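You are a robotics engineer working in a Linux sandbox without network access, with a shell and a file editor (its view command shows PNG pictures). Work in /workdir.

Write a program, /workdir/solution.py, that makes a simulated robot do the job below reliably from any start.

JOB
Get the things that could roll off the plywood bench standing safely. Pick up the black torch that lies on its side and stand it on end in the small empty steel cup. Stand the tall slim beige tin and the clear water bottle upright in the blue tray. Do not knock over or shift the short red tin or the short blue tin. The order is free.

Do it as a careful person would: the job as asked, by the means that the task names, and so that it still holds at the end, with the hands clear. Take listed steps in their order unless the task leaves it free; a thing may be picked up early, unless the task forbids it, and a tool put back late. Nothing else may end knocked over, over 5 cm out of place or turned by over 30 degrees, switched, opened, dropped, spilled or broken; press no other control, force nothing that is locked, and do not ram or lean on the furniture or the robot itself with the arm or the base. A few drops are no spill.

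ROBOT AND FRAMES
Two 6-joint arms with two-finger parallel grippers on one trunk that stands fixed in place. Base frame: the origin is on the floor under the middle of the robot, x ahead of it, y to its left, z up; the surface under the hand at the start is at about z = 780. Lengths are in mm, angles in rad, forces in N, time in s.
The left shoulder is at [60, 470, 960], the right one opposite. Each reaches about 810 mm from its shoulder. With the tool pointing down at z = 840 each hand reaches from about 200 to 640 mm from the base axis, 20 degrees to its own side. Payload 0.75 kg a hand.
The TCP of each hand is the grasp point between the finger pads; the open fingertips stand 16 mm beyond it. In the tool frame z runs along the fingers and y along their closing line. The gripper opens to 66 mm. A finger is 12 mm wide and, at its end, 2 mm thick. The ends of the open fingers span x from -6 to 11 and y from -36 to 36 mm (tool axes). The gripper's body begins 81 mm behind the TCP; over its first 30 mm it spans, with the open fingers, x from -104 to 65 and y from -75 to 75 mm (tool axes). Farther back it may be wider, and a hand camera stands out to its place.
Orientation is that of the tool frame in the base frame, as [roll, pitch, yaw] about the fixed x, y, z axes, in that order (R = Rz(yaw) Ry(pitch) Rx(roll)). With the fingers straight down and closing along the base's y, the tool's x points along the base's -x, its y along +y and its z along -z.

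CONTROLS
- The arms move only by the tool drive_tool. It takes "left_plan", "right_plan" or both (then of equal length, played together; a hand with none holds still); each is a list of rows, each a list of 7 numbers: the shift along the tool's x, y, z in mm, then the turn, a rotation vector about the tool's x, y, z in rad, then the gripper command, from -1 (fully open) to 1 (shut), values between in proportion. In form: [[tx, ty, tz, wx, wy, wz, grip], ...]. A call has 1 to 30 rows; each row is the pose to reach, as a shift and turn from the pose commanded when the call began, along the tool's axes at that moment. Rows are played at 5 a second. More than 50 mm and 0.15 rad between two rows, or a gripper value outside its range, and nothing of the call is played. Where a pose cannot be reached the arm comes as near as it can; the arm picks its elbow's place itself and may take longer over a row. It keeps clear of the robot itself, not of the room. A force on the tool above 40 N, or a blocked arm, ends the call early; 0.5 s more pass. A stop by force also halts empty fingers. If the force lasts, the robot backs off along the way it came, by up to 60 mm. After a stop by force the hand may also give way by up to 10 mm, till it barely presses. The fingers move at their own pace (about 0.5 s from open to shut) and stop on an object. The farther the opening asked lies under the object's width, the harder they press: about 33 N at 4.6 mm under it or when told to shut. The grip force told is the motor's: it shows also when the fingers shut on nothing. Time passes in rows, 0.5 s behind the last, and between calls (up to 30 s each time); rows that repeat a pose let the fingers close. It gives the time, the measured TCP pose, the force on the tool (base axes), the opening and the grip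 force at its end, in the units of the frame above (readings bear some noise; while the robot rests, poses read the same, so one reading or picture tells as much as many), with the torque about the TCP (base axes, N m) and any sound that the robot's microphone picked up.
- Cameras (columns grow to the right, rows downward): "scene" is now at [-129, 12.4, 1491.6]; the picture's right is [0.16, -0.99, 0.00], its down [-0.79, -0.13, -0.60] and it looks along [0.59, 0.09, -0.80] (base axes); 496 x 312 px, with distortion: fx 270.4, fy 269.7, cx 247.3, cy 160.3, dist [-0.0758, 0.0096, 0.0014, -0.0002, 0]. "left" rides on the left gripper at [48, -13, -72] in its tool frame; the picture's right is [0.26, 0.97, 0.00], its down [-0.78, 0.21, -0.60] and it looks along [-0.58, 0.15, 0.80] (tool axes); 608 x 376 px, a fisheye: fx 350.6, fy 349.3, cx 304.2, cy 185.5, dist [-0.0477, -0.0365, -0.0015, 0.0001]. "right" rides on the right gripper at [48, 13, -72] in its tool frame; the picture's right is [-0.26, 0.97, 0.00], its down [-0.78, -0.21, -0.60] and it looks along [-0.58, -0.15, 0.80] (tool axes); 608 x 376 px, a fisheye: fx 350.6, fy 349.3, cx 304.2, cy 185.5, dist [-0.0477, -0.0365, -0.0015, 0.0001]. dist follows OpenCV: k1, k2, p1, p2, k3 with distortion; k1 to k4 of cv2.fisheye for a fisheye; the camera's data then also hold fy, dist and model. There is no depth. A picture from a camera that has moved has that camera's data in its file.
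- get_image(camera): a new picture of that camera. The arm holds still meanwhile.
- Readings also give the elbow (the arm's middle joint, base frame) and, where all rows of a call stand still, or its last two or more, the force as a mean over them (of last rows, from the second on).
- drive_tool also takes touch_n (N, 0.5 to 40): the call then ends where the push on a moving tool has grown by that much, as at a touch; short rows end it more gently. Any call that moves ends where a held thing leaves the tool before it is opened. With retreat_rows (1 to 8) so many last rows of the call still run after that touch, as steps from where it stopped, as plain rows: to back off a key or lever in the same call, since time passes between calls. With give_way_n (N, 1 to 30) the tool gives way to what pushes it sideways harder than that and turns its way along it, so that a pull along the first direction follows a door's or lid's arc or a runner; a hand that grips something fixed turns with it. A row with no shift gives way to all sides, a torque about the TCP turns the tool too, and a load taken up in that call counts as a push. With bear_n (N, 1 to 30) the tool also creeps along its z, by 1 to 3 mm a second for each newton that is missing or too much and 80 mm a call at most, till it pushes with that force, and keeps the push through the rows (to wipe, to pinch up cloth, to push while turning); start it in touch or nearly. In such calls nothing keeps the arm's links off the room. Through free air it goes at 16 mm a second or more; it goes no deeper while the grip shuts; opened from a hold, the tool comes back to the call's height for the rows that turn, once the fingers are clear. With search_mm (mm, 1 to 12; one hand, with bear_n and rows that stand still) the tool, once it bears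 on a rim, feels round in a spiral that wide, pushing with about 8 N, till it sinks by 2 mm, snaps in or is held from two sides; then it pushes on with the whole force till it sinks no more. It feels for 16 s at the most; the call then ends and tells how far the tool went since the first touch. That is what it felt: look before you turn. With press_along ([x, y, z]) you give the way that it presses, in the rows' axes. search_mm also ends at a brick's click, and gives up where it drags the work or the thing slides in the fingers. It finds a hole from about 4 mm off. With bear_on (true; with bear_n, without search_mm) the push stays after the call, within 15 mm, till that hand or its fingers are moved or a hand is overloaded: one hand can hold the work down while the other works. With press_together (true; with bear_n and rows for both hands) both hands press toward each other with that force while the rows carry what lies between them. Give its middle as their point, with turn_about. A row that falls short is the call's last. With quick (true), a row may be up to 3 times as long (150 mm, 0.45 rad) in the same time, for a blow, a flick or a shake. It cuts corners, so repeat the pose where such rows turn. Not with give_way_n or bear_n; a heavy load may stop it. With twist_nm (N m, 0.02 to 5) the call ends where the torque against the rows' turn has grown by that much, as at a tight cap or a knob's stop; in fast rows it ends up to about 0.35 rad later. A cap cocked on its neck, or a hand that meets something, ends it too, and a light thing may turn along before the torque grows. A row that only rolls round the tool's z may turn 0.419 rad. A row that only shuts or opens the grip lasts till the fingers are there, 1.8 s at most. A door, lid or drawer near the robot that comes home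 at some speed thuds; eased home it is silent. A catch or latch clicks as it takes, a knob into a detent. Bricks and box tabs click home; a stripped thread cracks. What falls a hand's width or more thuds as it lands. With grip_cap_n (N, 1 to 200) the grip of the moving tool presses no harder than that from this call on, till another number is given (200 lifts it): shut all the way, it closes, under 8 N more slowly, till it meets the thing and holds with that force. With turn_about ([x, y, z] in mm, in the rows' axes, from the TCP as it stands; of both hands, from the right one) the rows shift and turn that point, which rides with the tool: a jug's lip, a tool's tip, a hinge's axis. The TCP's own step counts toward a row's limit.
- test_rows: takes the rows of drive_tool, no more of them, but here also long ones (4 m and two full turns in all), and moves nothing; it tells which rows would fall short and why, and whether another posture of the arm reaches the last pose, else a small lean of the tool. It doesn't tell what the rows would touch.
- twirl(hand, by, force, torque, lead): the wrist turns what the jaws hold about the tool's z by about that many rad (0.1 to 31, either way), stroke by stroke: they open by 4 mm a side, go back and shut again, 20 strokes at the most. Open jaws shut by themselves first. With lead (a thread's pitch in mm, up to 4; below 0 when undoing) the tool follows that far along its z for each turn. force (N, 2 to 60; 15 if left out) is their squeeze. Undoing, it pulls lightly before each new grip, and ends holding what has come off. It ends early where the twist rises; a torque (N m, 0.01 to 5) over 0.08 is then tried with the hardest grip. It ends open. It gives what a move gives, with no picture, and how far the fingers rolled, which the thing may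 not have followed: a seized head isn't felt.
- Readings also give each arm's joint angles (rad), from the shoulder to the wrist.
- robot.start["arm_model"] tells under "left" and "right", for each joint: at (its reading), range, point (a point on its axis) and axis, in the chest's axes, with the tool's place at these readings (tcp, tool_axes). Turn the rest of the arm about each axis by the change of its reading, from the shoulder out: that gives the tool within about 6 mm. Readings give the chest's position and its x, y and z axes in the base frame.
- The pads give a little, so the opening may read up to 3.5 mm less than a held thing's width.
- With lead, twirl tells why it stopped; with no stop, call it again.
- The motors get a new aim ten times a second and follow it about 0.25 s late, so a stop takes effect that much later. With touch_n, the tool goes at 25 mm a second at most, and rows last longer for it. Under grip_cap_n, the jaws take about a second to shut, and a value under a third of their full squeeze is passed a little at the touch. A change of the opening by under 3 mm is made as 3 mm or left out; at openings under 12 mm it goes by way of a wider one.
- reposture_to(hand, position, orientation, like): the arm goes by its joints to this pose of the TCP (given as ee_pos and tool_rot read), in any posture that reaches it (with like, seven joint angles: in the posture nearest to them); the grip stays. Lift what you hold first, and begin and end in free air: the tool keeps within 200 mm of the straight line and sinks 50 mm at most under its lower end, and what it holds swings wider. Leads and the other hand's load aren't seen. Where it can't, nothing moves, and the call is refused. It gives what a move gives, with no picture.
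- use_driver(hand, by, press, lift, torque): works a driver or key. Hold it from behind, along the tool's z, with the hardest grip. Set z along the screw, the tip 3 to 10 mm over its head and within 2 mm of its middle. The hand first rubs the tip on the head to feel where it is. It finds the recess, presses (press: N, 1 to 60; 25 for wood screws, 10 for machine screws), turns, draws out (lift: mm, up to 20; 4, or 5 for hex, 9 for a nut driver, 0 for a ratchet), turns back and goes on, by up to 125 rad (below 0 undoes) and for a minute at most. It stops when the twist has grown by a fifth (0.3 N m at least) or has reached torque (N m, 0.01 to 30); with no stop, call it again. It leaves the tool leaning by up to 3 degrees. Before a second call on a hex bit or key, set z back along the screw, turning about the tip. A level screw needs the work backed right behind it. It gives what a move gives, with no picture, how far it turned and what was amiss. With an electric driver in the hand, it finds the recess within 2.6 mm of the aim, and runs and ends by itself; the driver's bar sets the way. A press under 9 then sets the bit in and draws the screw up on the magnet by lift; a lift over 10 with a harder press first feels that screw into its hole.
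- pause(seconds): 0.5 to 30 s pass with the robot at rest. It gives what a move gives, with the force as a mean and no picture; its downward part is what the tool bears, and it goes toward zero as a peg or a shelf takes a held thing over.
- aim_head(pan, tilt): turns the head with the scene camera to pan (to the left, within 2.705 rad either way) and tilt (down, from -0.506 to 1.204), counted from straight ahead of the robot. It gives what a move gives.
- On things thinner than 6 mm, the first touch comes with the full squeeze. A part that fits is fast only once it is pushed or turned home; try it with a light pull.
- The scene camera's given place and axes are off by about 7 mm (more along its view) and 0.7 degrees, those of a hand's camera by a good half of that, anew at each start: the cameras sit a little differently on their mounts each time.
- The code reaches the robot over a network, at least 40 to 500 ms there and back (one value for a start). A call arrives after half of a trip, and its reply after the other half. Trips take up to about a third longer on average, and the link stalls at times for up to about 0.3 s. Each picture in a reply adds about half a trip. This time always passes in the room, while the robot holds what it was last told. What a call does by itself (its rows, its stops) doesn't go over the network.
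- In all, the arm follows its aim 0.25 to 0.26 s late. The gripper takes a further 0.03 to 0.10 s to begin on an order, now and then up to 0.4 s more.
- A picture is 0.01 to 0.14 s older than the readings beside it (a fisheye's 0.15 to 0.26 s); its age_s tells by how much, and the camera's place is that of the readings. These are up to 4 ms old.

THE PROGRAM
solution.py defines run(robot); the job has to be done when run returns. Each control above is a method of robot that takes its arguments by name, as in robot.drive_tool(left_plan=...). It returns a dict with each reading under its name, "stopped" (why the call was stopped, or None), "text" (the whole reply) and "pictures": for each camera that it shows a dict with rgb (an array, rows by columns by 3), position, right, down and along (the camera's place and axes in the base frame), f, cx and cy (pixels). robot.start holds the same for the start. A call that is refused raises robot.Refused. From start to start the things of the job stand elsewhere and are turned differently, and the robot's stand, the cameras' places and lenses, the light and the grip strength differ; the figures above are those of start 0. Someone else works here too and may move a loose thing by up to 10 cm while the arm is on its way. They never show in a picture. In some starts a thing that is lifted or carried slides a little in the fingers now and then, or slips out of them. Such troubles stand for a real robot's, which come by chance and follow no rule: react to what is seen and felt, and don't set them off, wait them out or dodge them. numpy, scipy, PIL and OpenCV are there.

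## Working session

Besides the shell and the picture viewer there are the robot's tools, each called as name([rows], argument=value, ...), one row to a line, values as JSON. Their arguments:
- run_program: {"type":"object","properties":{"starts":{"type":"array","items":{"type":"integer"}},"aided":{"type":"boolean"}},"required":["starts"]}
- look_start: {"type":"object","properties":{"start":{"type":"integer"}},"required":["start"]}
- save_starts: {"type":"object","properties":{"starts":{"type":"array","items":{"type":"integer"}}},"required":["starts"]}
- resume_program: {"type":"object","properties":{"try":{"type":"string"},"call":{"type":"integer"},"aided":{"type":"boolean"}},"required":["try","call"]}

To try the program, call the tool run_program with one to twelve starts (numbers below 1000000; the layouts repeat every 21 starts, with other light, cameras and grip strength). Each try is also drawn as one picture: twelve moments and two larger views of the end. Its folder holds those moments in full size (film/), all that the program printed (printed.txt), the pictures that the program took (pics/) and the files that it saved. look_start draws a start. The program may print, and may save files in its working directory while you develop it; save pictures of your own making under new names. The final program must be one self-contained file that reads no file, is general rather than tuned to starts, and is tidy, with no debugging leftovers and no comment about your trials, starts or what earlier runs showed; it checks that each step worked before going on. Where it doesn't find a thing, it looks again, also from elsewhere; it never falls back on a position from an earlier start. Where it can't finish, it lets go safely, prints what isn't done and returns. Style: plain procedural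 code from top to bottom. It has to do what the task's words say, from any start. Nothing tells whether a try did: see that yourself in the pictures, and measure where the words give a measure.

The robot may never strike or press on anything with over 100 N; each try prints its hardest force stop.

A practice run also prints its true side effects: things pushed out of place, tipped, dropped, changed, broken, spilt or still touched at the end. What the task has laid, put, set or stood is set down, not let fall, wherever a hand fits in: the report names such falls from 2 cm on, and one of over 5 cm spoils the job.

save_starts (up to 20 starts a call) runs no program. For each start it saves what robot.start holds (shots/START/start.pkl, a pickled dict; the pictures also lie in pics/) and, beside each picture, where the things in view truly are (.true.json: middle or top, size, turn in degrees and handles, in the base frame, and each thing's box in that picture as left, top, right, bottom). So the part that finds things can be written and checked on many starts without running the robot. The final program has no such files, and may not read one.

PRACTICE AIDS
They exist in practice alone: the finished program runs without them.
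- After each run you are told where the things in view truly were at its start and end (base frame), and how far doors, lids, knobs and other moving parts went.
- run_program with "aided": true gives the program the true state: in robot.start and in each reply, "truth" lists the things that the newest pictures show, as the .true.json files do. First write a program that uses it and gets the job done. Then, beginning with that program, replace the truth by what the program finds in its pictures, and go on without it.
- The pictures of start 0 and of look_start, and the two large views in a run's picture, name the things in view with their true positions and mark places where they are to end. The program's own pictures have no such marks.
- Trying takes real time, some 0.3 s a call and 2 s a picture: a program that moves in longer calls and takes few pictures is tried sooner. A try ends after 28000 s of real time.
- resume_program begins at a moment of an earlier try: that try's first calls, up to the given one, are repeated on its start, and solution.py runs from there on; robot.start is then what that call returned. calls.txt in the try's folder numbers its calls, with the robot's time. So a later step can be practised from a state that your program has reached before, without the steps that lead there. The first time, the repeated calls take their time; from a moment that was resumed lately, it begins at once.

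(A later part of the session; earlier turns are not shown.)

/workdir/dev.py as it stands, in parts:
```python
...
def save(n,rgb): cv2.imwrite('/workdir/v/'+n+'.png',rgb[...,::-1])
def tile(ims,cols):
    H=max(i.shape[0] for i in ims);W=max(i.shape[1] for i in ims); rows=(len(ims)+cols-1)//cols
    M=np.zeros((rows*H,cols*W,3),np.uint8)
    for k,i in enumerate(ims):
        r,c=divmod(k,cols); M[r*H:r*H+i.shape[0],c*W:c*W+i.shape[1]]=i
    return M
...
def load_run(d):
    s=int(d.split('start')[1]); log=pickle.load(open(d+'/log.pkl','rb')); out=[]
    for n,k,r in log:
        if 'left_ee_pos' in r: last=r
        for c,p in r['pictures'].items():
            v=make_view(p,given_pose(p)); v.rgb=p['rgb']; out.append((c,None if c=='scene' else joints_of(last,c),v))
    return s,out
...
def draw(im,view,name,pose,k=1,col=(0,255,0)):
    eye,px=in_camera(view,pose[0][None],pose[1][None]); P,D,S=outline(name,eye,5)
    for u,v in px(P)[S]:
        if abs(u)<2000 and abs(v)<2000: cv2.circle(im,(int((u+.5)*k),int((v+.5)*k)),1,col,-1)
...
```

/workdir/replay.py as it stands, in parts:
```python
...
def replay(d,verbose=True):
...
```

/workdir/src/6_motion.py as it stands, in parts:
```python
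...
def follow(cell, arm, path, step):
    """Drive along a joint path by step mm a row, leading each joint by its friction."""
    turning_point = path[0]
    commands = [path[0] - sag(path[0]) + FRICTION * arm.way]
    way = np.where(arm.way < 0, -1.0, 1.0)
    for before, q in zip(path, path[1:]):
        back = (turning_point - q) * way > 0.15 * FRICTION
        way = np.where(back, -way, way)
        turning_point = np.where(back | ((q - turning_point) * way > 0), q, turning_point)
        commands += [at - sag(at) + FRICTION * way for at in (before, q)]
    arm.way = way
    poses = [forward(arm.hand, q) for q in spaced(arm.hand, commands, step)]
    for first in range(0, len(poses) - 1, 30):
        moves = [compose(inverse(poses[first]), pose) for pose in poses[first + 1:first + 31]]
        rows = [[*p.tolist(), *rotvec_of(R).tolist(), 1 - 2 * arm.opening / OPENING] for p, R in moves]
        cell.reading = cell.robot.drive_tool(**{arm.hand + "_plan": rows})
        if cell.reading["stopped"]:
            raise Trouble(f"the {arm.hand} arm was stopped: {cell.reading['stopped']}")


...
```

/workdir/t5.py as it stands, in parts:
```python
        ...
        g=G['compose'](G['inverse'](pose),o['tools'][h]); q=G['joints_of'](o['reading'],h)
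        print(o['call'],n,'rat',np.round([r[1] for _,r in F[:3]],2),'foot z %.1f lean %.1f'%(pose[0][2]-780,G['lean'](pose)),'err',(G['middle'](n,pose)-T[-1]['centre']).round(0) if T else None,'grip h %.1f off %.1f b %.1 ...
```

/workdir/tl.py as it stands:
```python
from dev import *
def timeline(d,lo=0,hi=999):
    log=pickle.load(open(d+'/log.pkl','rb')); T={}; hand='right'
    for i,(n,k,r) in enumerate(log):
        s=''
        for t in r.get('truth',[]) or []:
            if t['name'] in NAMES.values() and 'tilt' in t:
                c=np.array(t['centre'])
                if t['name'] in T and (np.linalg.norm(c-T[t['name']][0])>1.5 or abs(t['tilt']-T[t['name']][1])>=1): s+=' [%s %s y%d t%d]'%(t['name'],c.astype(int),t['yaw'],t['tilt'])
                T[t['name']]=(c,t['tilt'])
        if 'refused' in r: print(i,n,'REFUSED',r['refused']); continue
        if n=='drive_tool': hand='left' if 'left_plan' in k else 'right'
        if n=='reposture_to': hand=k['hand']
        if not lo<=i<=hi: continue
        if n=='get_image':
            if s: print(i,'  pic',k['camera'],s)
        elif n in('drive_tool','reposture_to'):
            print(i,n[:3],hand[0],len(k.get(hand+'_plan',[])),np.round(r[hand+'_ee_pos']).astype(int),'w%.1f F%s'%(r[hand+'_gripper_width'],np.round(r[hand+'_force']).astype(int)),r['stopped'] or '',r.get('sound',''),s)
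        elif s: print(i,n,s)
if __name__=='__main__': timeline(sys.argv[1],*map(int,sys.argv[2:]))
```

run_program(starts=[1,3,5,7,9,10,12], aided=true)

```text
start 1: the program ran to its end; ended at 262 s after 210 calls; force stops 0; side effects: none; picture: runs/008_start1/film.png
truly, at the start (base frame, mm): torch middle [274.0, 44.0, 802.0], turned -92.0 degrees; counting cup middle [388.0, 181.0, 815.0], turned -92.0 degrees; flux tin middle [388.0, 7.0, 865.0], turned -27.0 degrees; blue tray middle [640.0, -70.0, 797.0], turned -90.0 degrees; water bottle middle [313.0, -228.0, 881.0], turned -102.0 degrees; paste tin middle [710.0, -70.0, 818.0], turned -180.0 degrees; lid middle [313.0, -228.0, 980.0], turned -102.0 degrees; tips tin middle [480.0, 250.0, 805.0], turned -180.0 degrees; greasy nozzle middle [544.0, 149.0, 800.0], turned -164.0 degrees; greasy nozzle middle [547.0, 202.0, 800.0], turned -66.0 degrees; greasy nozzle middle [543.0, 251.0, 800.0], turned -58.0 degrees; greasy nozzle middle [588.0, 151.0, 800.0], turned -2.0 degrees; greasy nozzle middle [588.0, 197.0, 800.0], turned 119.0 degrees; greasy nozzle middle [587.0, 249.0, 800.0], turned 70.0 degrees; ultrasonic cleaner power switch middle [659.0, 135.0, 830.0], turned to 0.0 degrees (shut 0.0, open 90.0)
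truly, at the end (base frame, mm): torch middle [387.0, 182.0, 866.0], turned -87.0 degrees; counting cup middle [388.0, 181.0, 815.0], turned -91.0 degrees; flux tin middle [557.0, -117.0, 868.0], turned -48.0 degrees; blue tray middle [640.0, -70.0, 797.0], turned -90.0 degrees; water bottle middle [590.0, -32.0, 884.0], turned -46.0 degrees; paste tin middle [710.0, -70.0, 818.0], turned 180.0 degrees; tips tin middle [480.0, 250.0, 805.0], turned -180.0 degrees; greasy nozzle middle [543.0, 251.0, 800.0], turned -58.0 degrees; magnetised punch middle [570.0, 422.0, 802.0], turned -83.0 degrees; magnetised punch middle [564.0, 479.0, 802.0], turned -25.0 degrees; greasy nozzle middle [547.0, 202.0, 800.0], turned -66.0 degrees; greasy nozzle middle [587.0, 249.0, 800.0], turned 70.0 degrees
truly, parts that move: ultrasonic cleaner power switch turns from 0 (shut) to 90 (open) degrees: 0 at the start, 0 to 0 on the way, 0 at the end; ultrasonic cleaner lid turns from 0 (shut) to 105 (open) degrees: -0 at the start, -0 to -0 on the way, -0 at the end
Done: the torch stands in the cup, and the tin and the bottle stand in the tray.

start 3: the program ran to its end; ended at 277 s after 224 calls; force stops 0; side effects: none; picture: runs/008_start3/film.png
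truly, at the start (base frame, mm): torch middle [370.0, 146.0, 802.0], turned -101.0 degrees; counting cup middle [480.0, 100.0, 815.0], turned -180.0 degrees; flux tin middle [451.0, 8.0, 865.0], turned -28.0 degrees; blue tray middle [640.0, -70.0, 797.0], turned -90.0 degrees; water bottle middle [420.0, -299.0, 881.0], turned 158.0 degrees; paste tin middle [710.0, -70.0, 818.0], turned -180.0 degrees; lid middle [420.0, -299.0, 980.0], turned 158.0 degrees; tips tin middle [480.0, 250.0, 805.0], turned -180.0 degrees; greasy nozzle middle [544.0, 149.0, 800.0], turned -164.0 degrees; greasy nozzle middle [547.0, 202.0, 800.0], turned -66.0 degrees; greasy nozzle middle [543.0, 251.0, 800.0], turned -58.0 degrees; greasy nozzle middle [588.0, 151.0, 800.0], turned -2.0 degrees; greasy nozzle middle [588.0, 197.0, 800.0], turned 119.0 degrees; greasy nozzle middle [587.0, 249.0, 800.0], turned 70.0 degrees; ultrasonic cleaner power switch middle [659.0, 135.0, 830.0], turned to 0.0 degrees (shut 0.0, open 90.0); red tray middle [610.0, -250.0, 797.0], turned -90.0 degrees
truly, at the end (base frame, mm): torch middle [478.0, 95.0, 866.0], turned 8.0 degrees; counting cup middle [480.0, 100.0, 815.0], turned 180.0 degrees; flux tin middle [558.0, -21.0, 868.0], turned -29.0 degrees; blue tray middle [640.0, -70.0, 797.0], turned -90.0 degrees; water bottle middle [616.0, -106.0, 884.0], turned -140.0 degrees; paste tin middle [710.0, -70.0, 818.0], turned 180.0 degrees; tips tin middle [480.0, 250.0, 805.0], turned -180.0 degrees; lid middle [616.0, -106.0, 983.0], turned -140.0 degrees; greasy nozzle middle [543.0, 251.0, 800.0], turned -58.0 degrees; magnetised punch middle [570.0, 422.0, 802.0], turned -83.0 degrees; magnetised punch middle [564.0, 479.0, 802.0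], turned -25.0 degrees; greasy nozzle middle [547.0, 202.0, 800.0], turned -66.0 degrees
truly, parts that move: ultrasonic cleaner power switch turns from 0 (shut) to 90 (open) degrees: 0 at the start, 0 to 0 on the way, 0 at the end; ultrasonic cleaner lid turns from 0 (shut) to 105 (open) degrees: -0 at the start, -0 to -0 on the way, -0 at the end
Starting over: the torch is no longer where it was.
Done: the torch stands in the cup, and the tin and the bottle stand in the tray.

start 5: the program ran to its end; ended at 253 s after 212 calls; force stops 0; side effects: none; picture: runs/008_start5/film.png
truly, at the start (base frame, mm): torch middle [326.0, 0.0, 802.0], turned 150.0 degrees; counting cup middle [480.0, 100.0, 815.0], turned -180.0 degrees; flux tin middle [464.0, -75.0, 865.0], turned 145.0 degrees; blue tray middle [655.0, -62.0, 797.0], turned -97.0 degrees; water bottle middle [379.0, -228.0, 881.0], turned 21.0 degrees; paste tin middle [725.0, -70.0, 818.0], turned 173.0 degrees; lid middle [379.0, -228.0, 980.0], turned 21.0 degrees; tips tin middle [480.0, 250.0, 805.0], turned -180.0 degrees; greasy nozzle middle [544.0, 149.0, 800.0], turned -164.0 degrees; greasy nozzle middle [547.0, 202.0, 800.0], turned -66.0 degrees; greasy nozzle middle [588.0, 151.0, 800.0], turned -2.0 degrees; greasy nozzle middle [543.0, 251.0, 800.0], turned -58.0 degrees; greasy nozzle middle [588.0, 197.0, 800.0], turned 119.0 degrees; greasy nozzle middle [587.0, 249.0, 800.0], turned 70.0 degrees; ultrasonic cleaner power switch middle [659.0, 135.0, 830.0], turned to 0.0 degrees (shut 0.0, open 90.0)
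truly, at the end (base frame, mm): torch middle [479.0, 102.0, 866.0], turned 45.0 degrees; counting cup middle [480.0, 100.0, 815.0], turned -180.0 degrees; flux tin middle [566.0, -99.0, 868.0], turned 151.0 degrees; blue tray middle [655.0, -62.0, 797.0], turned -97.0 degrees; water bottle middle [585.0, -17.0, 884.0], turned -46.0 degrees; paste tin middle [725.0, -70.0, 818.0], turned 173.0 degrees; tips tin middle [480.0, 250.0, 805.0], turned -180.0 degrees; greasy nozzle middle [543.0, 251.0, 800.0], turned -58.0 degrees; magnetised punch middle [570.0, 422.0, 802.0], turned -83.0 degrees; magnetised punch middle [564.0, 479.0, 802.0], turned -25.0 degrees; greasy nozzle middle [547.0, 202.0, 800.0], turned -66.0 degrees; greasy nozzle middle [587.0, 249.0, 800.0], turned 70.0 degrees
truly, parts that move: ultrasonic cleaner power switch turns from 0 (shut) to 90 (open) degrees: 0 at the start, 0 to 0 on the way, 0 at the end; ultrasonic cleaner lid turns from 0 (shut) to 105 (open) degrees: -0 at the start, -0 to -0 on the way, -0 at the end
Done: the torch stands in the cup, and the tin and the bottle stand in the tray.

start 7: the program ran to its end; ended at 269 s after 206 calls; force stops 0; side effects: none; picture: runs/008_start7/film.png
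truly, at the start (base frame, mm): torch middle [262.0, 142.0, 802.0], turned -115.0 degrees; counting cup middle [480.0, 100.0, 815.0], turned 180.0 degrees; flux tin middle [382.0, -24.0, 865.0], turned 32.0 degrees; blue tray middle [640.0, -70.0, 797.0], turned -90.0 degrees; water bottle middle [383.0, -196.0, 881.0], turned -158.0 degrees; paste tin middle [710.0, -70.0, 818.0], turned 180.0 degrees; lid middle [383.0, -196.0, 980.0], turned -158.0 degrees; tips tin middle [480.0, 250.0, 805.0], turned 180.0 degrees; greasy nozzle middle [545.0, 149.0, 800.0], turned -164.0 degrees; greasy nozzle middle [547.0, 202.0, 800.0], turned -66.0 degrees; greasy nozzle middle [543.0, 251.0, 800.0], turned -58.0 degrees; greasy nozzle middle [588.0, 151.0, 800.0], turned -2.0 degrees; greasy nozzle middle [588.0, 197.0, 800.0], turned 119.0 degrees; greasy nozzle middle [588.0, 249.0, 800.0], turned 70.0 degrees; red tray middle [610.0, -250.0, 797.0], turned -90.0 degrees; ultrasonic cleaner power switch middle [659.0, 135.0, 830.0], turned to 0.0 degrees (shut 0.0, open 90.0)
truly, at the end (base frame, mm): torch middle [479.0, 97.0, 866.0], turned -3.0 degrees; counting cup middle [480.0, 100.0, 815.0], turned 180.0 degrees; flux tin middle [559.0, -117.0, 868.0], turned 29.0 degrees; blue tray middle [640.0, -70.0, 797.0], turned -90.0 degrees; water bottle middle [614.0, -36.0, 884.0], turned -133.0 degrees; paste tin middle [710.0, -70.0, 818.0], turned 180.0 degrees; tips tin middle [480.0, 250.0, 805.0], turned 180.0 degrees; greasy nozzle middle [543.0, 251.0, 800.0], turned -58.0 degrees; magnetised punch middle [570.0, 422.0, 802.0], turned -83.0 degrees; magnetised punch middle [564.0, 478.0, 802.0], turned -25.0 degrees; greasy nozzle middle [547.0, 202.0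, 800.0], turned -66.0 degrees; greasy nozzle middle [588.0, 249.0, 800.0], turned 70.0 degrees
truly, parts that move: ultrasonic cleaner power switch turns from 0 (shut) to 90 (open) degrees: 0 at the start, 0 to 0 on the way, 0 at the end; ultrasonic cleaner lid turns from 0 (shut) to 105 (open) degrees: -0 at the start, -0 to -0 on the way, -0 at the end
Done: the torch stands in the cup, and the tin and the bottle stand in the tray.

start 9: the program ran to its end; ended at 331 s after 283 calls; force stops 2, the hardest at 40 N; side effects: none; picture: runs/008_start9/film.png
truly, at the start (base frame, mm): torch middle [373.0, 91.0, 802.0], turned 92.0 degrees; counting cup middle [480.0, 100.0, 815.0], turned 180.0 degrees; flux tin middle [454.0, 5.0, 865.0], turned 3.0 degrees; blue tray middle [640.0, -70.0, 797.0], turned -90.0 degrees; water bottle middle [412.0, -111.0, 881.0], turned -106.0 degrees; paste tin middle [710.0, -70.0, 818.0], turned 180.0 degrees; lid middle [412.0, -111.0, 980.0], turned -106.0 degrees; tips tin middle [480.0, 250.0, 805.0], turned 180.0 degrees; greasy nozzle middle [545.0, 149.0, 800.0], turned -164.0 degrees; greasy nozzle middle [547.0, 202.0, 800.0], turned -66.0 degrees; greasy nozzle middle [543.0, 251.0, 800.0], turned -58.0 degrees; greasy nozzle middle [588.0, 151.0, 800.0], turned -2.0 degrees; greasy nozzle middle [588.0, 197.0, 800.0], turned 119.0 degrees; greasy nozzle middle [588.0, 249.0, 800.0], turned 70.0 degrees; ultrasonic cleaner power switch middle [659.0, 135.0, 830.0], turned to 0.0 degrees (shut 0.0, open 90.0); magnetised punch middle [570.0, 422.0, 802.0], turned -83.0 degrees
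truly, at the end (base frame, mm): torch middle [479.0, 101.0, 866.0], turned 28.0 degrees; counting cup middle [480.0, 100.0, 815.0], turned -180.0 degrees; flux tin middle [556.0, -25.0, 868.0], turned 17.0 degrees; blue tray middle [640.0, -70.0, 797.0], turned -90.0 degrees; water bottle middle [567.0, -105.0, 884.0], turned -144.0 degrees; paste tin middle [710.0, -70.0, 818.0], turned 180.0 degrees; tips tin middle [480.0, 250.0, 805.0], turned 180.0 degrees; lid middle [567.0, -105.0, 983.0], turned -144.0 degrees; greasy nozzle middle [543.0, 251.0, 800.0], turned -58.0 degrees; magnetised punch middle [570.0, 422.0, 802.0], turned -83.0 degrees; magnetised punch middle [564.0, 478.0, 802.0], turned -25.0 degrees; greasy nozzle middle [547.0, 202.0, 800.0], turned -66.0 degrees; greasy nozzle middle [588.0, 249.0, 800.0], turned 70.0 degrees
truly, parts that move: ultrasonic cleaner power switch turns from 0 (shut) to 90 (open) degrees: 0 at the start, 0 to 0 on the way, 0 at the end; ultrasonic cleaner lid turns from 0 (shut) to 105 (open) degrees: -0 at the start, -0 to -0 on the way, -0 at the end
Starting over: the right arm was stopped: stopped in row 24 (right hand): the force on the tool passed its limit at 40 N (the readings are from after the stop); the commanded pose is now the measured one.
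Done: the torch stands in the cup, and the tin and the bottle stand in the tray.

start 10: the program ran to its end; ended at 336 s after 212 calls; force stops 0; side effects: none; picture: runs/008_start10/film.png
truly, at the start (base frame, mm): torch middle [317.0, 176.0, 802.0], turned -146.0 degrees; counting cup middle [423.0, -13.0, 815.0], turned 80.0 degrees; flux tin middle [320.0, -52.0, 865.0], turned 49.0 degrees; blue tray middle [640.0, -120.0, 797.0], turned -90.0 degrees; water bottle middle [404.0, -331.0, 881.0], turned -13.0 degrees; paste tin middle [710.0, -120.0, 818.0], turned 180.0 degrees; lid middle [404.0, -331.0, 980.0], turned -13.0 degrees; tips tin middle [480.0, 200.0, 805.0], turned 180.0 degrees; greasy nozzle middle [545.0, 99.0, 800.0], turned -164.0 degrees; greasy nozzle middle [547.0, 152.0, 800.0], turned -66.0 degrees; greasy nozzle middle [543.0, 201.0, 800.0], turned -58.0 degrees; greasy nozzle middle [588.0, 101.0, 800.0], turned -2.0 degrees; greasy nozzle middle [588.0, 147.0, 800.0], turned 119.0 degrees; greasy nozzle middle [588.0, 199.0, 800.0], turned 70.0 degrees; ultrasonic cleaner power switch middle [659.0, 85.0, 830.0], turned to 0.0 degrees (shut 0.0, open 90.0)
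truly, at the end (base frame, mm): torch middle [424.0, -11.0, 866.0], turned -86.0 degrees; counting cup middle [423.0, -13.0, 815.0], turned 80.0 degrees; flux tin middle [557.0, -76.0, 868.0], turned 81.0 degrees; blue tray middle [640.0, -120.0, 797.0], turned -90.0 degrees; water bottle middle [568.0, -157.0, 884.0], turned 11.0 degrees; paste tin middle [710.0, -120.0, 818.0], turned 180.0 degrees; lid middle [568.0, -157.0, 983.0], turned 11.0 degrees; tips tin middle [480.0, 200.0, 805.0], turned 180.0 degrees; magnetised punch middle [570.0, 372.0, 802.0], turned -83.0 degrees; magnetised punch middle [564.0, 428.0, 802.0], turned -25.0 degrees; greasy nozzle middle [543.0, 201.0, 800.0], turned -58.0 degrees; magnetised punch middle [615.0, 372.0, 802.0], turned 171.0 degrees; magnetised punch middle [615.0, 422.0, 802.0], turned -22.0 degrees
truly, parts that move: ultrasonic cleaner power switch turns from 0 (shut) to 90 (open) degrees: 0 at the start, 0 to 0 on the way, 0 at the end; ultrasonic cleaner lid turns from 0 (shut) to 105 (open) degrees: -0 at the start, -0 to -0 on the way, -0 at the end
Done: the torch stands in the cup, and the tin and the bottle stand in the tray.

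start 12: the program ran to its end; ended at 307 s after 210 calls; force stops 0; side effects: none; picture: runs/008_start12/film.png
truly, at the start (base frame, mm): torch middle [337.0, 130.0, 802.0], turned 54.0 degrees; counting cup middle [480.0, 100.0, 815.0], turned 180.0 degrees; flux tin middle [347.0, -108.0, 865.0], turned 0.0 degrees; blue tray middle [640.0, -70.0, 797.0], turned -90.0 degrees; water bottle middle [344.0, -223.0, 881.0], turned 57.0 degrees; paste tin middle [710.0, -70.0, 818.0], turned 180.0 degrees; lid middle [344.0, -223.0, 980.0], turned 57.0 degrees; tips tin middle [480.0, 250.0, 805.0], turned 180.0 degrees; greasy nozzle middle [545.0, 149.0, 800.0], turned -164.0 degrees; greasy nozzle middle [547.0, 202.0, 800.0], turned -66.0 degrees; greasy nozzle middle [543.0, 251.0, 800.0], turned -58.0 degrees; red tray middle [610.0, -250.0, 797.0], turned -90.0 degrees; greasy nozzle middle [588.0, 151.0, 800.0], turned -2.0 degrees; greasy nozzle middle [588.0, 197.0, 800.0], turned 119.0 degrees; greasy nozzle middle [588.0, 249.0, 800.0], turned 70.0 degrees
truly, at the end (base frame, mm): torch middle [480.0, 103.0, 866.0], turned 45.0 degrees; counting cup middle [480.0, 100.0, 815.0], turned 180.0 degrees; flux tin middle [558.0, -29.0, 868.0], turned 6.0 degrees; blue tray middle [640.0, -70.0, 797.0], turned -90.0 degrees; water bottle middle [609.0, -114.0, 884.0], turned 110.0 degrees; paste tin middle [710.0, -70.0, 818.0], turned 180.0 degrees; tips tin middle [480.0, 250.0, 805.0], turned 180.0 degrees; lid middle [609.0, -114.0, 983.0], turned 110.0 degrees; greasy nozzle middle [543.0, 251.0, 800.0], turned -58.0 degrees; magnetised punch middle [570.0, 422.0, 802.0], turned -83.0 degrees; magnetised punch middle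 [564.0, 478.0, 802.0], turned -25.0 degrees; greasy nozzle middle [547.0, 202.0, 800.0], turned -66.0 degrees; greasy nozzle middle [588.0, 249.0, 800.0], turned 70.0 degrees
truly, parts that move: ultrasonic cleaner power switch turns from 0 (shut) to 90 (open) degrees: 0 at the start, 0 to 0 on the way, 0 at the end; ultrasonic cleaner lid turns from 0 (shut) to 105 (open) degrees: -0 at the start, -0 to -0 on the way, -0 at the end
Done: the torch stands in the cup, and the tin and the bottle stand in the tray.
```

```bash
cd /workdir; cp -r src src_v3; OMP_NUM_THREADS=1 python3 tl.py runs/008_start9 50 300
```

```text
50 rep r 0 [ 319 -360 1130] w65.9 F[12  5  8]   
57 rep r 0 [ 421 -182 1030] w65.9 F[-19  -5  -3]   
62 dri r 5 [ 405 -147 1001] w56.0 F[3 0 6]   
67 dri r 4 [ 393 -113  976] w56.0 F[3 1 5]   
72 dri r 2 [ 393 -113  975] w28.2 F[-1 -1  5]    [water bottle [ 412 -111  882] y-106 t1]
73 dri r 7 [ 394 -112 1034] w28.2 F[  0   0 -10]    [water bottle [ 412 -111  942] y-106 t1]
74 pause  [water bottle [ 413 -110  943] y-106 t1]
78 dri r 9 [ 546 -106 1039] w28.2 F[-20 -10  -5]    [water bottle [ 566 -109  950] y-146 t0]
83 dri r 3 [ 548 -103 1017] w28.2 F[3 1 5]    [water bottle [ 568 -105  928] y-146 t0]
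88 dri r 3 [ 549 -105  996] w28.2 F[4 2 6]    [water bottle [ 568 -108  906] y-146 t0]
89 dri r 1 [ 546 -102  992] w28.2 F[4 0 5]    [water bottle [ 566 -105  902] y-146 t0]
90 dri r 5 [ 550 -104  982] w28.2 F[4 2 6]    [water bottle [ 570 -107  892] y-146 t0]
91 dri r 5 [ 547 -101  975] w28.2 F[12  5 10]    [water bottle [ 567 -105  884] y-146 t0]
92 dri r 5 [ 547 -101  974] w28.2 F[ 9  7 15]   
97 dri r 2 [ 546 -106  957] w56.0 F[2 1 6]   
98 dri r 10 [ 524 -180 1008] w56.0 F[20  7 -2]   
99 rep r 0 [ 319 -361 1130] w56.0 F[13  5  8]   
100 dri r 2 [ 318 -361 1130] w65.9 F[8 3 4]   
105 rep l 0 [451  84 977] w65.9 F[-11   9   1]   
110 dri l 5 [456  45 948] w65.9 F[-13  11   2]   
115 dri l 4 [459   7 922] w65.9 F[-14  12   2]   
116 dri l 1 [460   8 920] w65.9 F[-16  11   1]   
121 dri l 2 [461   8 920] w41.9 F[-8  6  2]    [flux tin [456   5 865] y3 t1]
122 dri l 8 [460  10 975] w41.9 F[ -3   1 -12]    [flux tin [454   8 920] y4 t2]
123 dri l 2 [459   7 985] w41.9 F[ -1   1 -11]    [flux tin [454   4 930] y3 t1]
128 dri l 7 [562 -21 988] w41.9 F[-28  19  -6]    [flux tin [558 -26 935] y15 t1]
133 dri l 3 [561 -23 968] w41.9 F[ 6 -3  4]    [flux tin [557 -27 915] y15 t1]
138 dri l 3 [560 -21 941] w41.9 F[ 6 -3  4]    [flux tin [556 -25 888] y16 t1]
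139 dri l 4 [561 -23 925] w41.9 F[ 5 -2  4]    [flux tin [556 -26 871] y16 t1]
140 dri l 4 [564 -23 922] w41.9 F[ 20 -14   8]    [flux tin [558 -26 869] y17 t2]
145 dri l 2 [564 -23 922] w63.7 F[-2  1  0]    [flux tin [555 -25 868] y17 t1]
146 dri l 10 [537  51 970] w63.7 F[ 19 -13  -2]    [flux tin [556 -25 868] y17 t0]
147 rep l 0 [ 319  361 1131] w63.7 F[11 -5  8]   
148 dri l 2 [ 319  361 1130] w63.7 F[2 0 3]   
153 rep r 0 [374  20 882] w65.9 F[-12 -14   2]   
158 dri r 5 [372  53 846] w48.0 F[-12 -16   3]   
163 dri r 5 [370  73 803] w48.0 F[-12 -18   5]   
164 dri r 1 [372  75 804] w48.0 F[-10 -15   5]   
169 dri r 2 [373  76 804] w29.1 F[-14 -18   4]   
170 dri r 8 [370  74 855] w29.1 F[ -2   0 -12]    [torch [371  88 852] y92 t1]
171 dri r 2 [372  78 869] w29.1 F[  0   1 -10]    [torch [374  93 867] y92 t1]
176 dri r 29 [445  99 979] w29.1 F[-3 -6 -1] stopped in row 24 (right hand): the force on the tool passed its limit at 40 N (the readings are from after the stop); the commanded pose is now the measured one   [torch [448  95 956] y139 t75]
177 dri r 21 [ 316 -288  928] w29.1 F[ 9 14 -8]    [torch [ 317 -297  914] y-116 t91]
182 dri r 3 [ 324 -286  916] w29.1 F[ -9 -12   0]    [torch [ 326 -294  902] y-76 t92]
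183 dri r 2 [ 322 -288  915] w29.1 F[10 14 -8]    [torch [ 325 -297  901] y-82 t92]
188 dri r 4 [ 321 -289  882] w29.1 F[3 3 4]    [torch [ 324 -298  868] y-76 t92]
189 dri r 7 [ 324 -288  876] w29.1 F[-13 -13  20]    [torch [ 326 -297  862] y-76 t93]
194 dri r 4 [ 325 -289  899] w29.1 F[ -2  -2 -12]    [torch [ 327 -298  885] y-88 t93]
195 dri r 2 [ 323 -288  908] w29.1 F[  0  -3 -10]    [torch [ 325 -296  895] y-80 t93]
200 dri r 1 [ 321 -290  907] w29.1 F[10 15 -8]    [torch [ 323 -298  892] y-89 t91]
205 dri r 3 [ 320 -287  892] w29.1 F[ 1 -1  4]    [torch [ 323 -295  878] y-81 t91]
210 dri r 3 [ 324 -288  876] w29.1 F[-4  2 23]    [torch [ 326 -296  863] y-96 t91]
211 dri r 2 [ 323 -285  874] w29.4 F[-6  3 35]    [torch [ 325 -294  862] y-78 t93]
212 dri r 1 [ 323 -286  866] w29.4 F[-2 10 34]   
213 dri r 5 [ 323 -292  851] w26.9 F[-2  0 38]   
214 dri r 5 [ 323 -292  851] w26.9 F[-2 -4  1] stopped in row 4 (right hand): the force on the tool passed its limit at 40 N (the readings are from after the stop); the commanded pose is now the measured one  
215 dri r 1 [ 323 -292  851] w26.9 F[-3 -4  1]   
216 dri r 3 [ 323 -292  851] w26.9 F[-7 -5 18]   
217 dri r 2 [ 324 -291  844] w47.7 F[-2 -4  5]   
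218 dri r 9 [ 315 -217  898] w47.7 F[ -8 -17   2]   
219 rep r 0 [ 316 -215 1033] w47.7 F[-1 -2 -8]   
220 rep r 0 [ 320 -361 1130] w47.7 F[12  5 10]   
221 dri r 2 [ 320 -360 1130] w65.9 F[12  2 10]   
226 rep r 0 [ 292 -214  975] w65.9 F[ -7 -16  -2]   
227 rep r 0 [ 291 -214  944] w65.9 F[1 3 6]   
232 dri r 5 [ 306 -250  919] w47.7 F[ 7 15 -5]   
237 dri r 5 [ 318 -283  892] w47.7 F[2 4 6]   
238 dri r 2 [ 319 -284  892] w47.7 F[ 6 13 -6]   
243 dri r 2 [ 320 -285  888] w47.7 F[2 4 6]   
244 dri r 2 [ 320 -285  888] w27.8 F[0 2 7]   
245 dri r 7 [ 322 -284  955] w27.8 F[  0  -1 -12]    [torch [ 326 -294  901] y-83 t93]
250 dri r 2 [ 322 -283  967] w27.8 F[ -1  -1 -13]    [torch [ 326 -293  913] y-84 t93]
255 dri r 22 [ 467  109 1016] w27.8 F[-16 -26  -7]    [torch [477 100 952] y1 t92]
260 dri r 2 [ 469  108 1007] w27.8 F[14 28  1]    [torch [479  98 943] y-1 t92]
261 dri r 1 [ 469  108 1006] w27.8 F[16 32 -1]    [torch [480  99 942] y12 t92]
262 dri r 2 [ 468  110 1017] w27.8 F[13 24 -2]    [torch [480 103 953] y34 t93]
267 dri r 9 [460 106 959] w27.8 F[3 5 5]    [torch [474  98 897] y34 t94]
268 dri r 2 [464 106 955] w27.8 F[-13 -23   0]    [torch [478  98 892] y31 t93]
269 dri r 7 [464 108 937] w27.8 F[2 4 4]    [torch [478  99 875] y24 t93]
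270 dri r 4 [466 105 928] w27.8 F[2 4 4]    [torch [480  97 866] y29 t93]
271 dri r 4 [463 109 928] w27.8 F[5 7 8]    [torch [478 100 866] y28 t94]
276 dri r 2 [460 111 924] w47.7 F[-1 -2  4]    [torch [479 101 866] y28 t93]
277 dri r 11 [396  62 967] w47.7 F[10 19 -4]   
278 rep r 0 [ 320 -360 1130] w47.7 F[12  4  8]   
279 dri r 2 [ 319 -360 1130] w65.9 F[12  5  7]   
```

View /workdir/runs/008_start9/film.png

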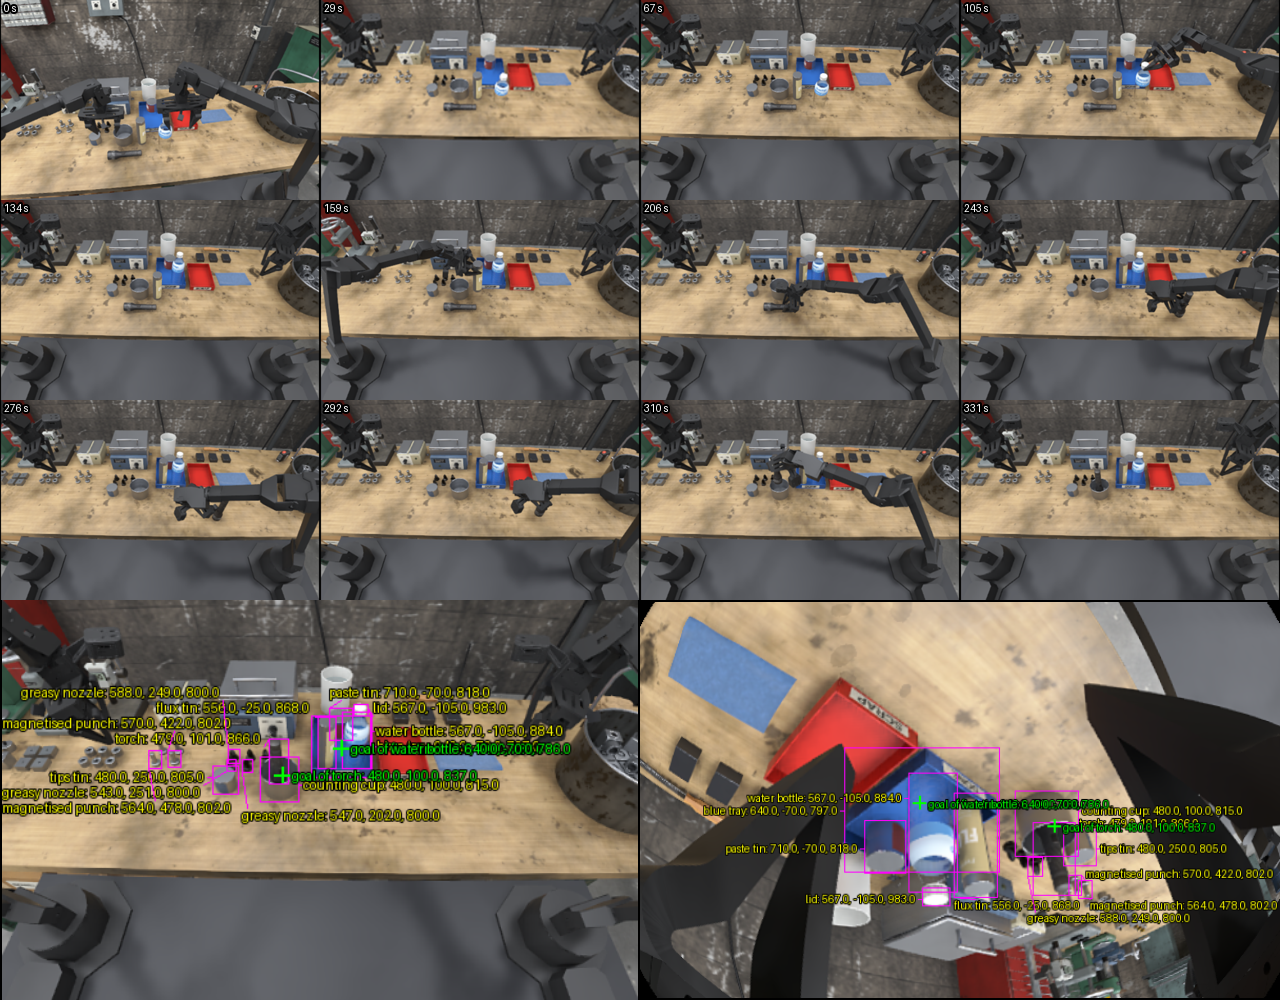

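```bash
cd /workdir; cat > t12.py <<'EOF'
from replay import *
from dev import draw,tile,save
d=sys.argv[1]; lo,hi=int(sys.argv[2]),int(sys.argv[3])
out,G,log=replay(d)
ims=[]
for o in out:
    if not lo<=o['call']<=hi: continue
    T=None
    for j in range(o['call'],0,-1):
        for t in log[j][2].get('truth') or []:
            if t['name']=='torch' and T is None: T=t
        if T: break
    f=[(fn,r) for n,fn,r in o['fits'] if n=='torch']
    if not f: continue
    b=max(f,key=lambda x:x[1][1])[1]
    print(o['call'],'true',T['centre'],T['tilt'],'est mid',G['middle']('torch',b[0]),'lean %.1f'%G['lean'](b[0]),'r %.2f'%b[1], 'q',G['joints_of'](o['reading'],'right'))
    print('     ',[(round(float(r[0][0][2])),round(float(r[1]),2)) for fn,r in f])
    for v in o['views']:
        if str(v.call) in sys.argv[4:]:
            im=v.rgb.copy(); im[v.free==0]=im[v.free==0]*0.7+np.array([0,0,50])
            draw(im,v,'torch',b[0]); cv2.putText(im,str(v.call),(5,20),0,.6,(255,255,0),2); ims.append(im)
if ims: save('a',tile(ims,3))
for i in range(lo,hi):
    n,k,r=log[i]
    if n=='drive_tool': print(i,np.array(r['right_force']),G['joints_of'](r,'right'))
EOF
OMP_NUM_THREADS=1 python3 t12.py runs/008_start9 165 275 185 186 187 191 192 193 202 203 204
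```

```text
Starting over: the right arm was stopped: stopped in row 24 (right hand): the force on the tool passed its limit at 40 N (the readings are from after the stop); the commanded pose is now the measured one.
Done: the torch stands in the cup, and the tin and the bottle stand in the tray.
168 true [373.0, 91.0, 802.0] 0 est mid [367.99  90.49 800.91] lean 92.1 r 0.60 q [ 0.95  0.85  1.24  0.63  0.59 -1.11]
      [(804, 0.59), (804, 0.6), (808, 0.51), (808, 0.46), (809, 0.47), (804, 0.51)]
175 true [374.0, 93.0, 868.0] 1 est mid [369.58  92.61 866.6 ] lean 92.9 r 0.67 q [ 0.95  0.75  1.2   0.55  0.7  -0.99]
      [(871, 0.66), (871, 0.66), (871, 0.67), (870, 0.54), (888, 0.46), (879, 0.45), (870, 0.45), (870, 0.48), (870, 0.54), (871, 0.66), (871, 0.66), (871, 0.67), (871, 0.5), (871, 0.52)]
181 true [317.0, -297.0, 915.0] 91 est mid [ 312.61 -300.33  932.94] lean 1.4 r 0.57 q [ 0.97  0.39  1.79 -0.59  1.74 -0.58]
      [(837, 0.53), (839, 0.54), (836, 0.52), (818, 0.46), (818, 0.42), (839, 0.54), (817, 0.41), (823, 0.43), (836, 0.52), (838, 0.53), (839, 0.54), (841, 0.56), (849, 0.57), (852, 0.55)]
187 true [324.0, -297.0, 901.0] 92 est mid [ 319.96 -299.84  916.97] lean 0.4 r 0.56 q [ 0.97  0.42  1.79 -0.61  1.71 -0.56]
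      [(825, 0.49), (833, 0.56), (822, 0.5), (820, 0.48), (820, 0.38), (825, 0.48), (813, 0.43), (822, 0.5), (823, 0.51), (825, 0.48), (832, 0.49), (837, 0.53), (847, 0.47), (851, 0.48)]
193 true [326.0, -297.0, 862.0] 93 est mid [ 322.19 -299.58  895.66] lean 1.6 r 0.58 q [ 0.97  0.52  1.8  -0.61  1.63 -0.49]
      [(798, 0.55), (789, 0.49), (804, 0.51), (784, 0.52), (783, 0.51), (802, 0.54), (776, 0.49), (782, 0.52), (783, 0.53), (797, 0.54), (802, 0.51), (807, 0.5), (812, 0.58), (813, 0.53)]
199 true [326.0, -296.0, 895.0] 93 est mid [ 321.11 -298.24  930.47] lean 2.1 r 0.59 q [ 0.97  0.45  1.78 -0.61  1.71 -0.54]
      [(849, 0.52), (837, 0.5), (849, 0.52), (828, 0.54), (863, 0.17), (836, 0.5), (820, 0.52), (828, 0.54), (839, 0.46), (847, 0.59), (850, 0.54), (854, 0.5), (859, 0.46), (864, 0.47)]
204 true [323.0, -298.0, 892.0] 91 est mid [ 319.   -302.29  928.68] lean 0.1 r 0.58 q [ 0.96  0.42  1.81 -0.59  1.67 -0.55]
      [(845, 0.58), (845, 0.58), (841, 0.53), (826, 0.52), (846, 0.52), (838, 0.48), (820, 0.51), (825, 0.51), (842, 0.56), (843, 0.57), (847, 0.51), (851, 0.5), (855, 0.45), (859, 0.45)]
209 true [323.0, -295.0, 878.0] 91 est mid [ 318.5  -298.77  913.41] lean 0.4 r 0.60 q [ 0.97  0.46  1.81 -0.59  1.64 -0.53]
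      [(830, 0.6), (824, 0.51), (833, 0.56), (809, 0.53), (828, 0.3), (815, 0.32), (808, 0.52), (813, 0.53), (825, 0.5), (829, 0.56), (831, 0.53), (836, 0.51), (839, 0.46), (844, 0.43)]
225 true [325.0, -293.0, 862.0] 93 est mid [ 321.72 -298.13  863.14] lean 0.1 r 0.52 q [ 0.27 -0.35  1.72  0.18  1.6  -0.81]
      [(831, 0.23), (780, 0.52), (784, 0.36), (779, 0.26), (776, 0.3), (780, 0.18)]
231 true [325.0, -293.0, 862.0] 93 est mid [ 321.11 -296.37  866.83] lean 0.7 r 0.54 q [ 1.18  0.4   1.69 -0.64  1.74 -0.67]
      [(783, 0.54), (784, 0.53), (784, 0.53), (780, 0.3), (780, 0.22), (781, 0.16)]
236 true [325.0, -293.0, 862.0] 93 est mid [ 320.6  -296.32  866.63] lean 0.9 r 0.45 q [ 1.12  0.38  1.84 -0.69  1.62 -0.64]
      [(783, 0.44), (783, 0.45), (780, 0.33), (779, 0.42), (779, 0.17), (780, 0.12)]
242 true [325.0, -293.0, 862.0] 93 est mid [ 320.47 -297.    862.17] lean 1.0 r 0.38 q [ 1.05  0.38  1.96 -0.73  1.51 -0.61]
      [(779, 0.38), (779, 0.38), (780, 0.05), (781, 0.24), (780, 0.28), (780, 0.05), (803, 0.25), (804, 0.16), (805, 0.12), (806, 0.2), (805, 0.23)]
249 true [326.0, -294.0, 902.0] 93 est mid [ 321.33 -297.05  916.57] lean 2.0 r 0.47 q [ 1.05  0.26  1.9  -0.74  1.65 -0.72]
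      [(847, 0.41), (834, 0.47), (847, 0.41), (833, 0.47), (848, 0.29), (858, 0.4), (807, 0.41), (819, 0.35), (819, 0.35), (819, 0.36), (834, 0.46), (834, 0.46), (846, 0.41), (846, 0.42)]
254 true [326.0, -293.0, 914.0] 93 est mid [ 323.56 -304.29  918.1 ] lean 10.0 r 0.48 q [ 1.05  0.24  1.88 -0.74  1.67 -0.75]
      [(844, 0.46), (844, 0.46), (856, 0.43), (831, 0.38), (836, 0.48), (849, 0.43), (819, 0.41), (831, 0.38), (831, 0.38), (831, 0.38), (844, 0.46), (844, 0.46), (859, 0.39), (859, 0.39)]
259 true [477.0, 101.0, 952.0] 92 est mid [475.16 101.15 951.4 ] lean 0.8 r 0.56 q [ 1.05  0.77  0.84 -0.54  0.65 -2.48]
      [(881, 0.43), (868, 0.56), (881, 0.43), (872, 0.42), (866, 0.42), (888, 0.4), (848, 0.49), (857, 0.49), (857, 0.49), (868, 0.56), (868, 0.55), (868, 0.56), (881, 0.42), (886, 0.45)]
266 true [480.0, 103.0, 954.0] 93 est mid [480.42 103.5  950.1 ] lean 0.5 r 0.57 q [ 1.04  0.75  0.87 -0.58  0.6  -2.44]
      [(870, 0.54), (867, 0.56), (874, 0.49), (857, 0.41), (860, 0.45), (867, 0.57), (847, 0.53), (847, 0.53), (849, 0.5), (867, 0.56), (867, 0.56), (873, 0.51), (878, 0.44), (888, 0.49)]
275 true [478.0, 100.0, 866.0] 94 est mid [478.49 101.63 862.15] lean 0.4 r 0.50 q [ 1.05  0.81  1.08 -0.91  0.39 -2.06]
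      [(779, 0.49), (779, 0.49), (768, 0.36), (779, 0.5), (786, 0.41), (783, 0.3), (759, 0.37), (765, 0.36), (769, 0.36), (779, 0.5), (779, 0.49), (779, 0.5), (787, 0.41), (794, 0.37)]
169 [-13.8 -17.7   4.3] [ 0.95  0.85  1.24  0.63  0.59 -1.11]
170 [ -1.7  -0.1 -11.6] [ 0.95  0.76  1.21  0.53  0.71 -0.98]
171 [ -0.2   0.9 -10.5] [ 0.95  0.75  1.2   0.55  0.7  -0.99]
176 [-3.1 -5.6 -0.7] [ 1.07  0.81  0.76 -0.41  0.89 -1.98]
177 [ 9.  13.6 -8.2] [ 0.97  0.39  1.79 -0.59  1.74 -0.58]
182 [ -9.3 -12.4   0.5] [ 0.97  0.43  1.78 -0.61  1.71 -0.57]
183 [10.2 14.1 -8.2] [ 0.97  0.43  1.79 -0.61  1.71 -0.56]
188 [3.4 3.  3.8] [ 0.97  0.49  1.81 -0.61  1.64 -0.51]
189 [-13.1 -13.3  20.1] [ 0.97  0.52  1.8  -0.61  1.63 -0.49]
194 [ -2.2  -2.  -12.2] [ 0.96  0.47  1.79 -0.61  1.68 -0.54]
195 [ -0.2  -3.  -10.5] [ 0.97  0.45  1.79 -0.61  1.7  -0.54]
200 [ 9.9 15.2 -7.5] [ 0.96  0.43  1.81 -0.6   1.67 -0.55]
205 [ 0.8 -1.2  3.5] [ 0.97  0.46  1.81 -0.59  1.64 -0.53]
210 [-4.2  1.9 22.9] [ 0.96  0.5   1.81 -0.6   1.6  -0.5 ]
211 [-6.   2.9 35.4] [ 0.97  0.5   1.81 -0.6   1.6  -0.49]
212 [-2.5 10.  34.3] [ 0.97  0.52  1.82 -0.6   1.58 -0.5 ]
213 [-1.8  0.2 37.7] [ 0.95  0.55  1.83 -0.59  1.55 -0.47]
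214 [-2.2 -3.6  1.3] [ 0.95  0.55  1.83 -0.59  1.56 -0.47]
215 [-2.6 -3.5  0.7] [ 0.95  0.55  1.83 -0.59  1.56 -0.47]
216 [-7.  -4.9 18.1] [ 0.95  0.55  1.83 -0.59  1.56 -0.47]
217 [-1.6 -3.8  4.7] [ 0.95  0.56  1.83 -0.59  1.54 -0.46]
218 [ -8.5 -16.8   1.8] [ 1.06  0.61  1.52 -0.53  1.81 -0.53]
221 [11.8  2.2  9.9] [ 0.27 -0.35  1.72  0.18  1.6  -0.81]
232 [ 7.1 15.4 -4.6] [ 1.12  0.38  1.84 -0.68  1.62 -0.64]
237 [1.8 4.  5.5] [ 1.05  0.39  1.95 -0.73  1.51 -0.6 ]
238 [ 6.5 13.1 -6.5] [ 1.05  0.38  1.95 -0.73  1.51 -0.61]
243 [1.6 4.  6.2] [ 1.05  0.39  1.96 -0.74  1.5  -0.59]
244 [-0.1  2.3  6.9] [ 1.05  0.39  1.96 -0.74  1.5  -0.59]
245 [ -0.4  -1.3 -12.3] [ 1.05  0.26  1.9  -0.74  1.64 -0.72]
250 [ -0.7  -0.9 -13.2] [ 1.05  0.24  1.88 -0.74  1.67 -0.75]
255 [-15.5 -26.2  -6.6] [ 1.05  0.76  0.85 -0.55  0.65 -2.48]
260 [13.7 27.5  0.6] [ 1.04  0.77  0.86 -0.56  0.64 -2.45]
261 [16.4 32.4 -0.6] [ 1.04  0.77  0.87 -0.58  0.62 -2.43]
262 [12.6 23.8 -2. ] [ 1.04  0.75  0.87 -0.58  0.6  -2.44]
267 [3.  5.2 4.9] [ 1.05  0.76  1.06 -0.79  0.46 -2.18]
268 [-13.2 -22.6  -0.5] [ 1.05  0.77  1.04 -0.78  0.46 -2.2 ]
269 [2.  3.8 4.4] [ 1.05  0.8   1.05 -0.82  0.44 -2.16]
270 [2.  4.4 4. ] [ 1.04  0.81  1.07 -0.86  0.42 -2.11]
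271 [5.  6.8 7.5] [ 1.05  0.81  1.08 -0.91  0.39 -2.07]
```

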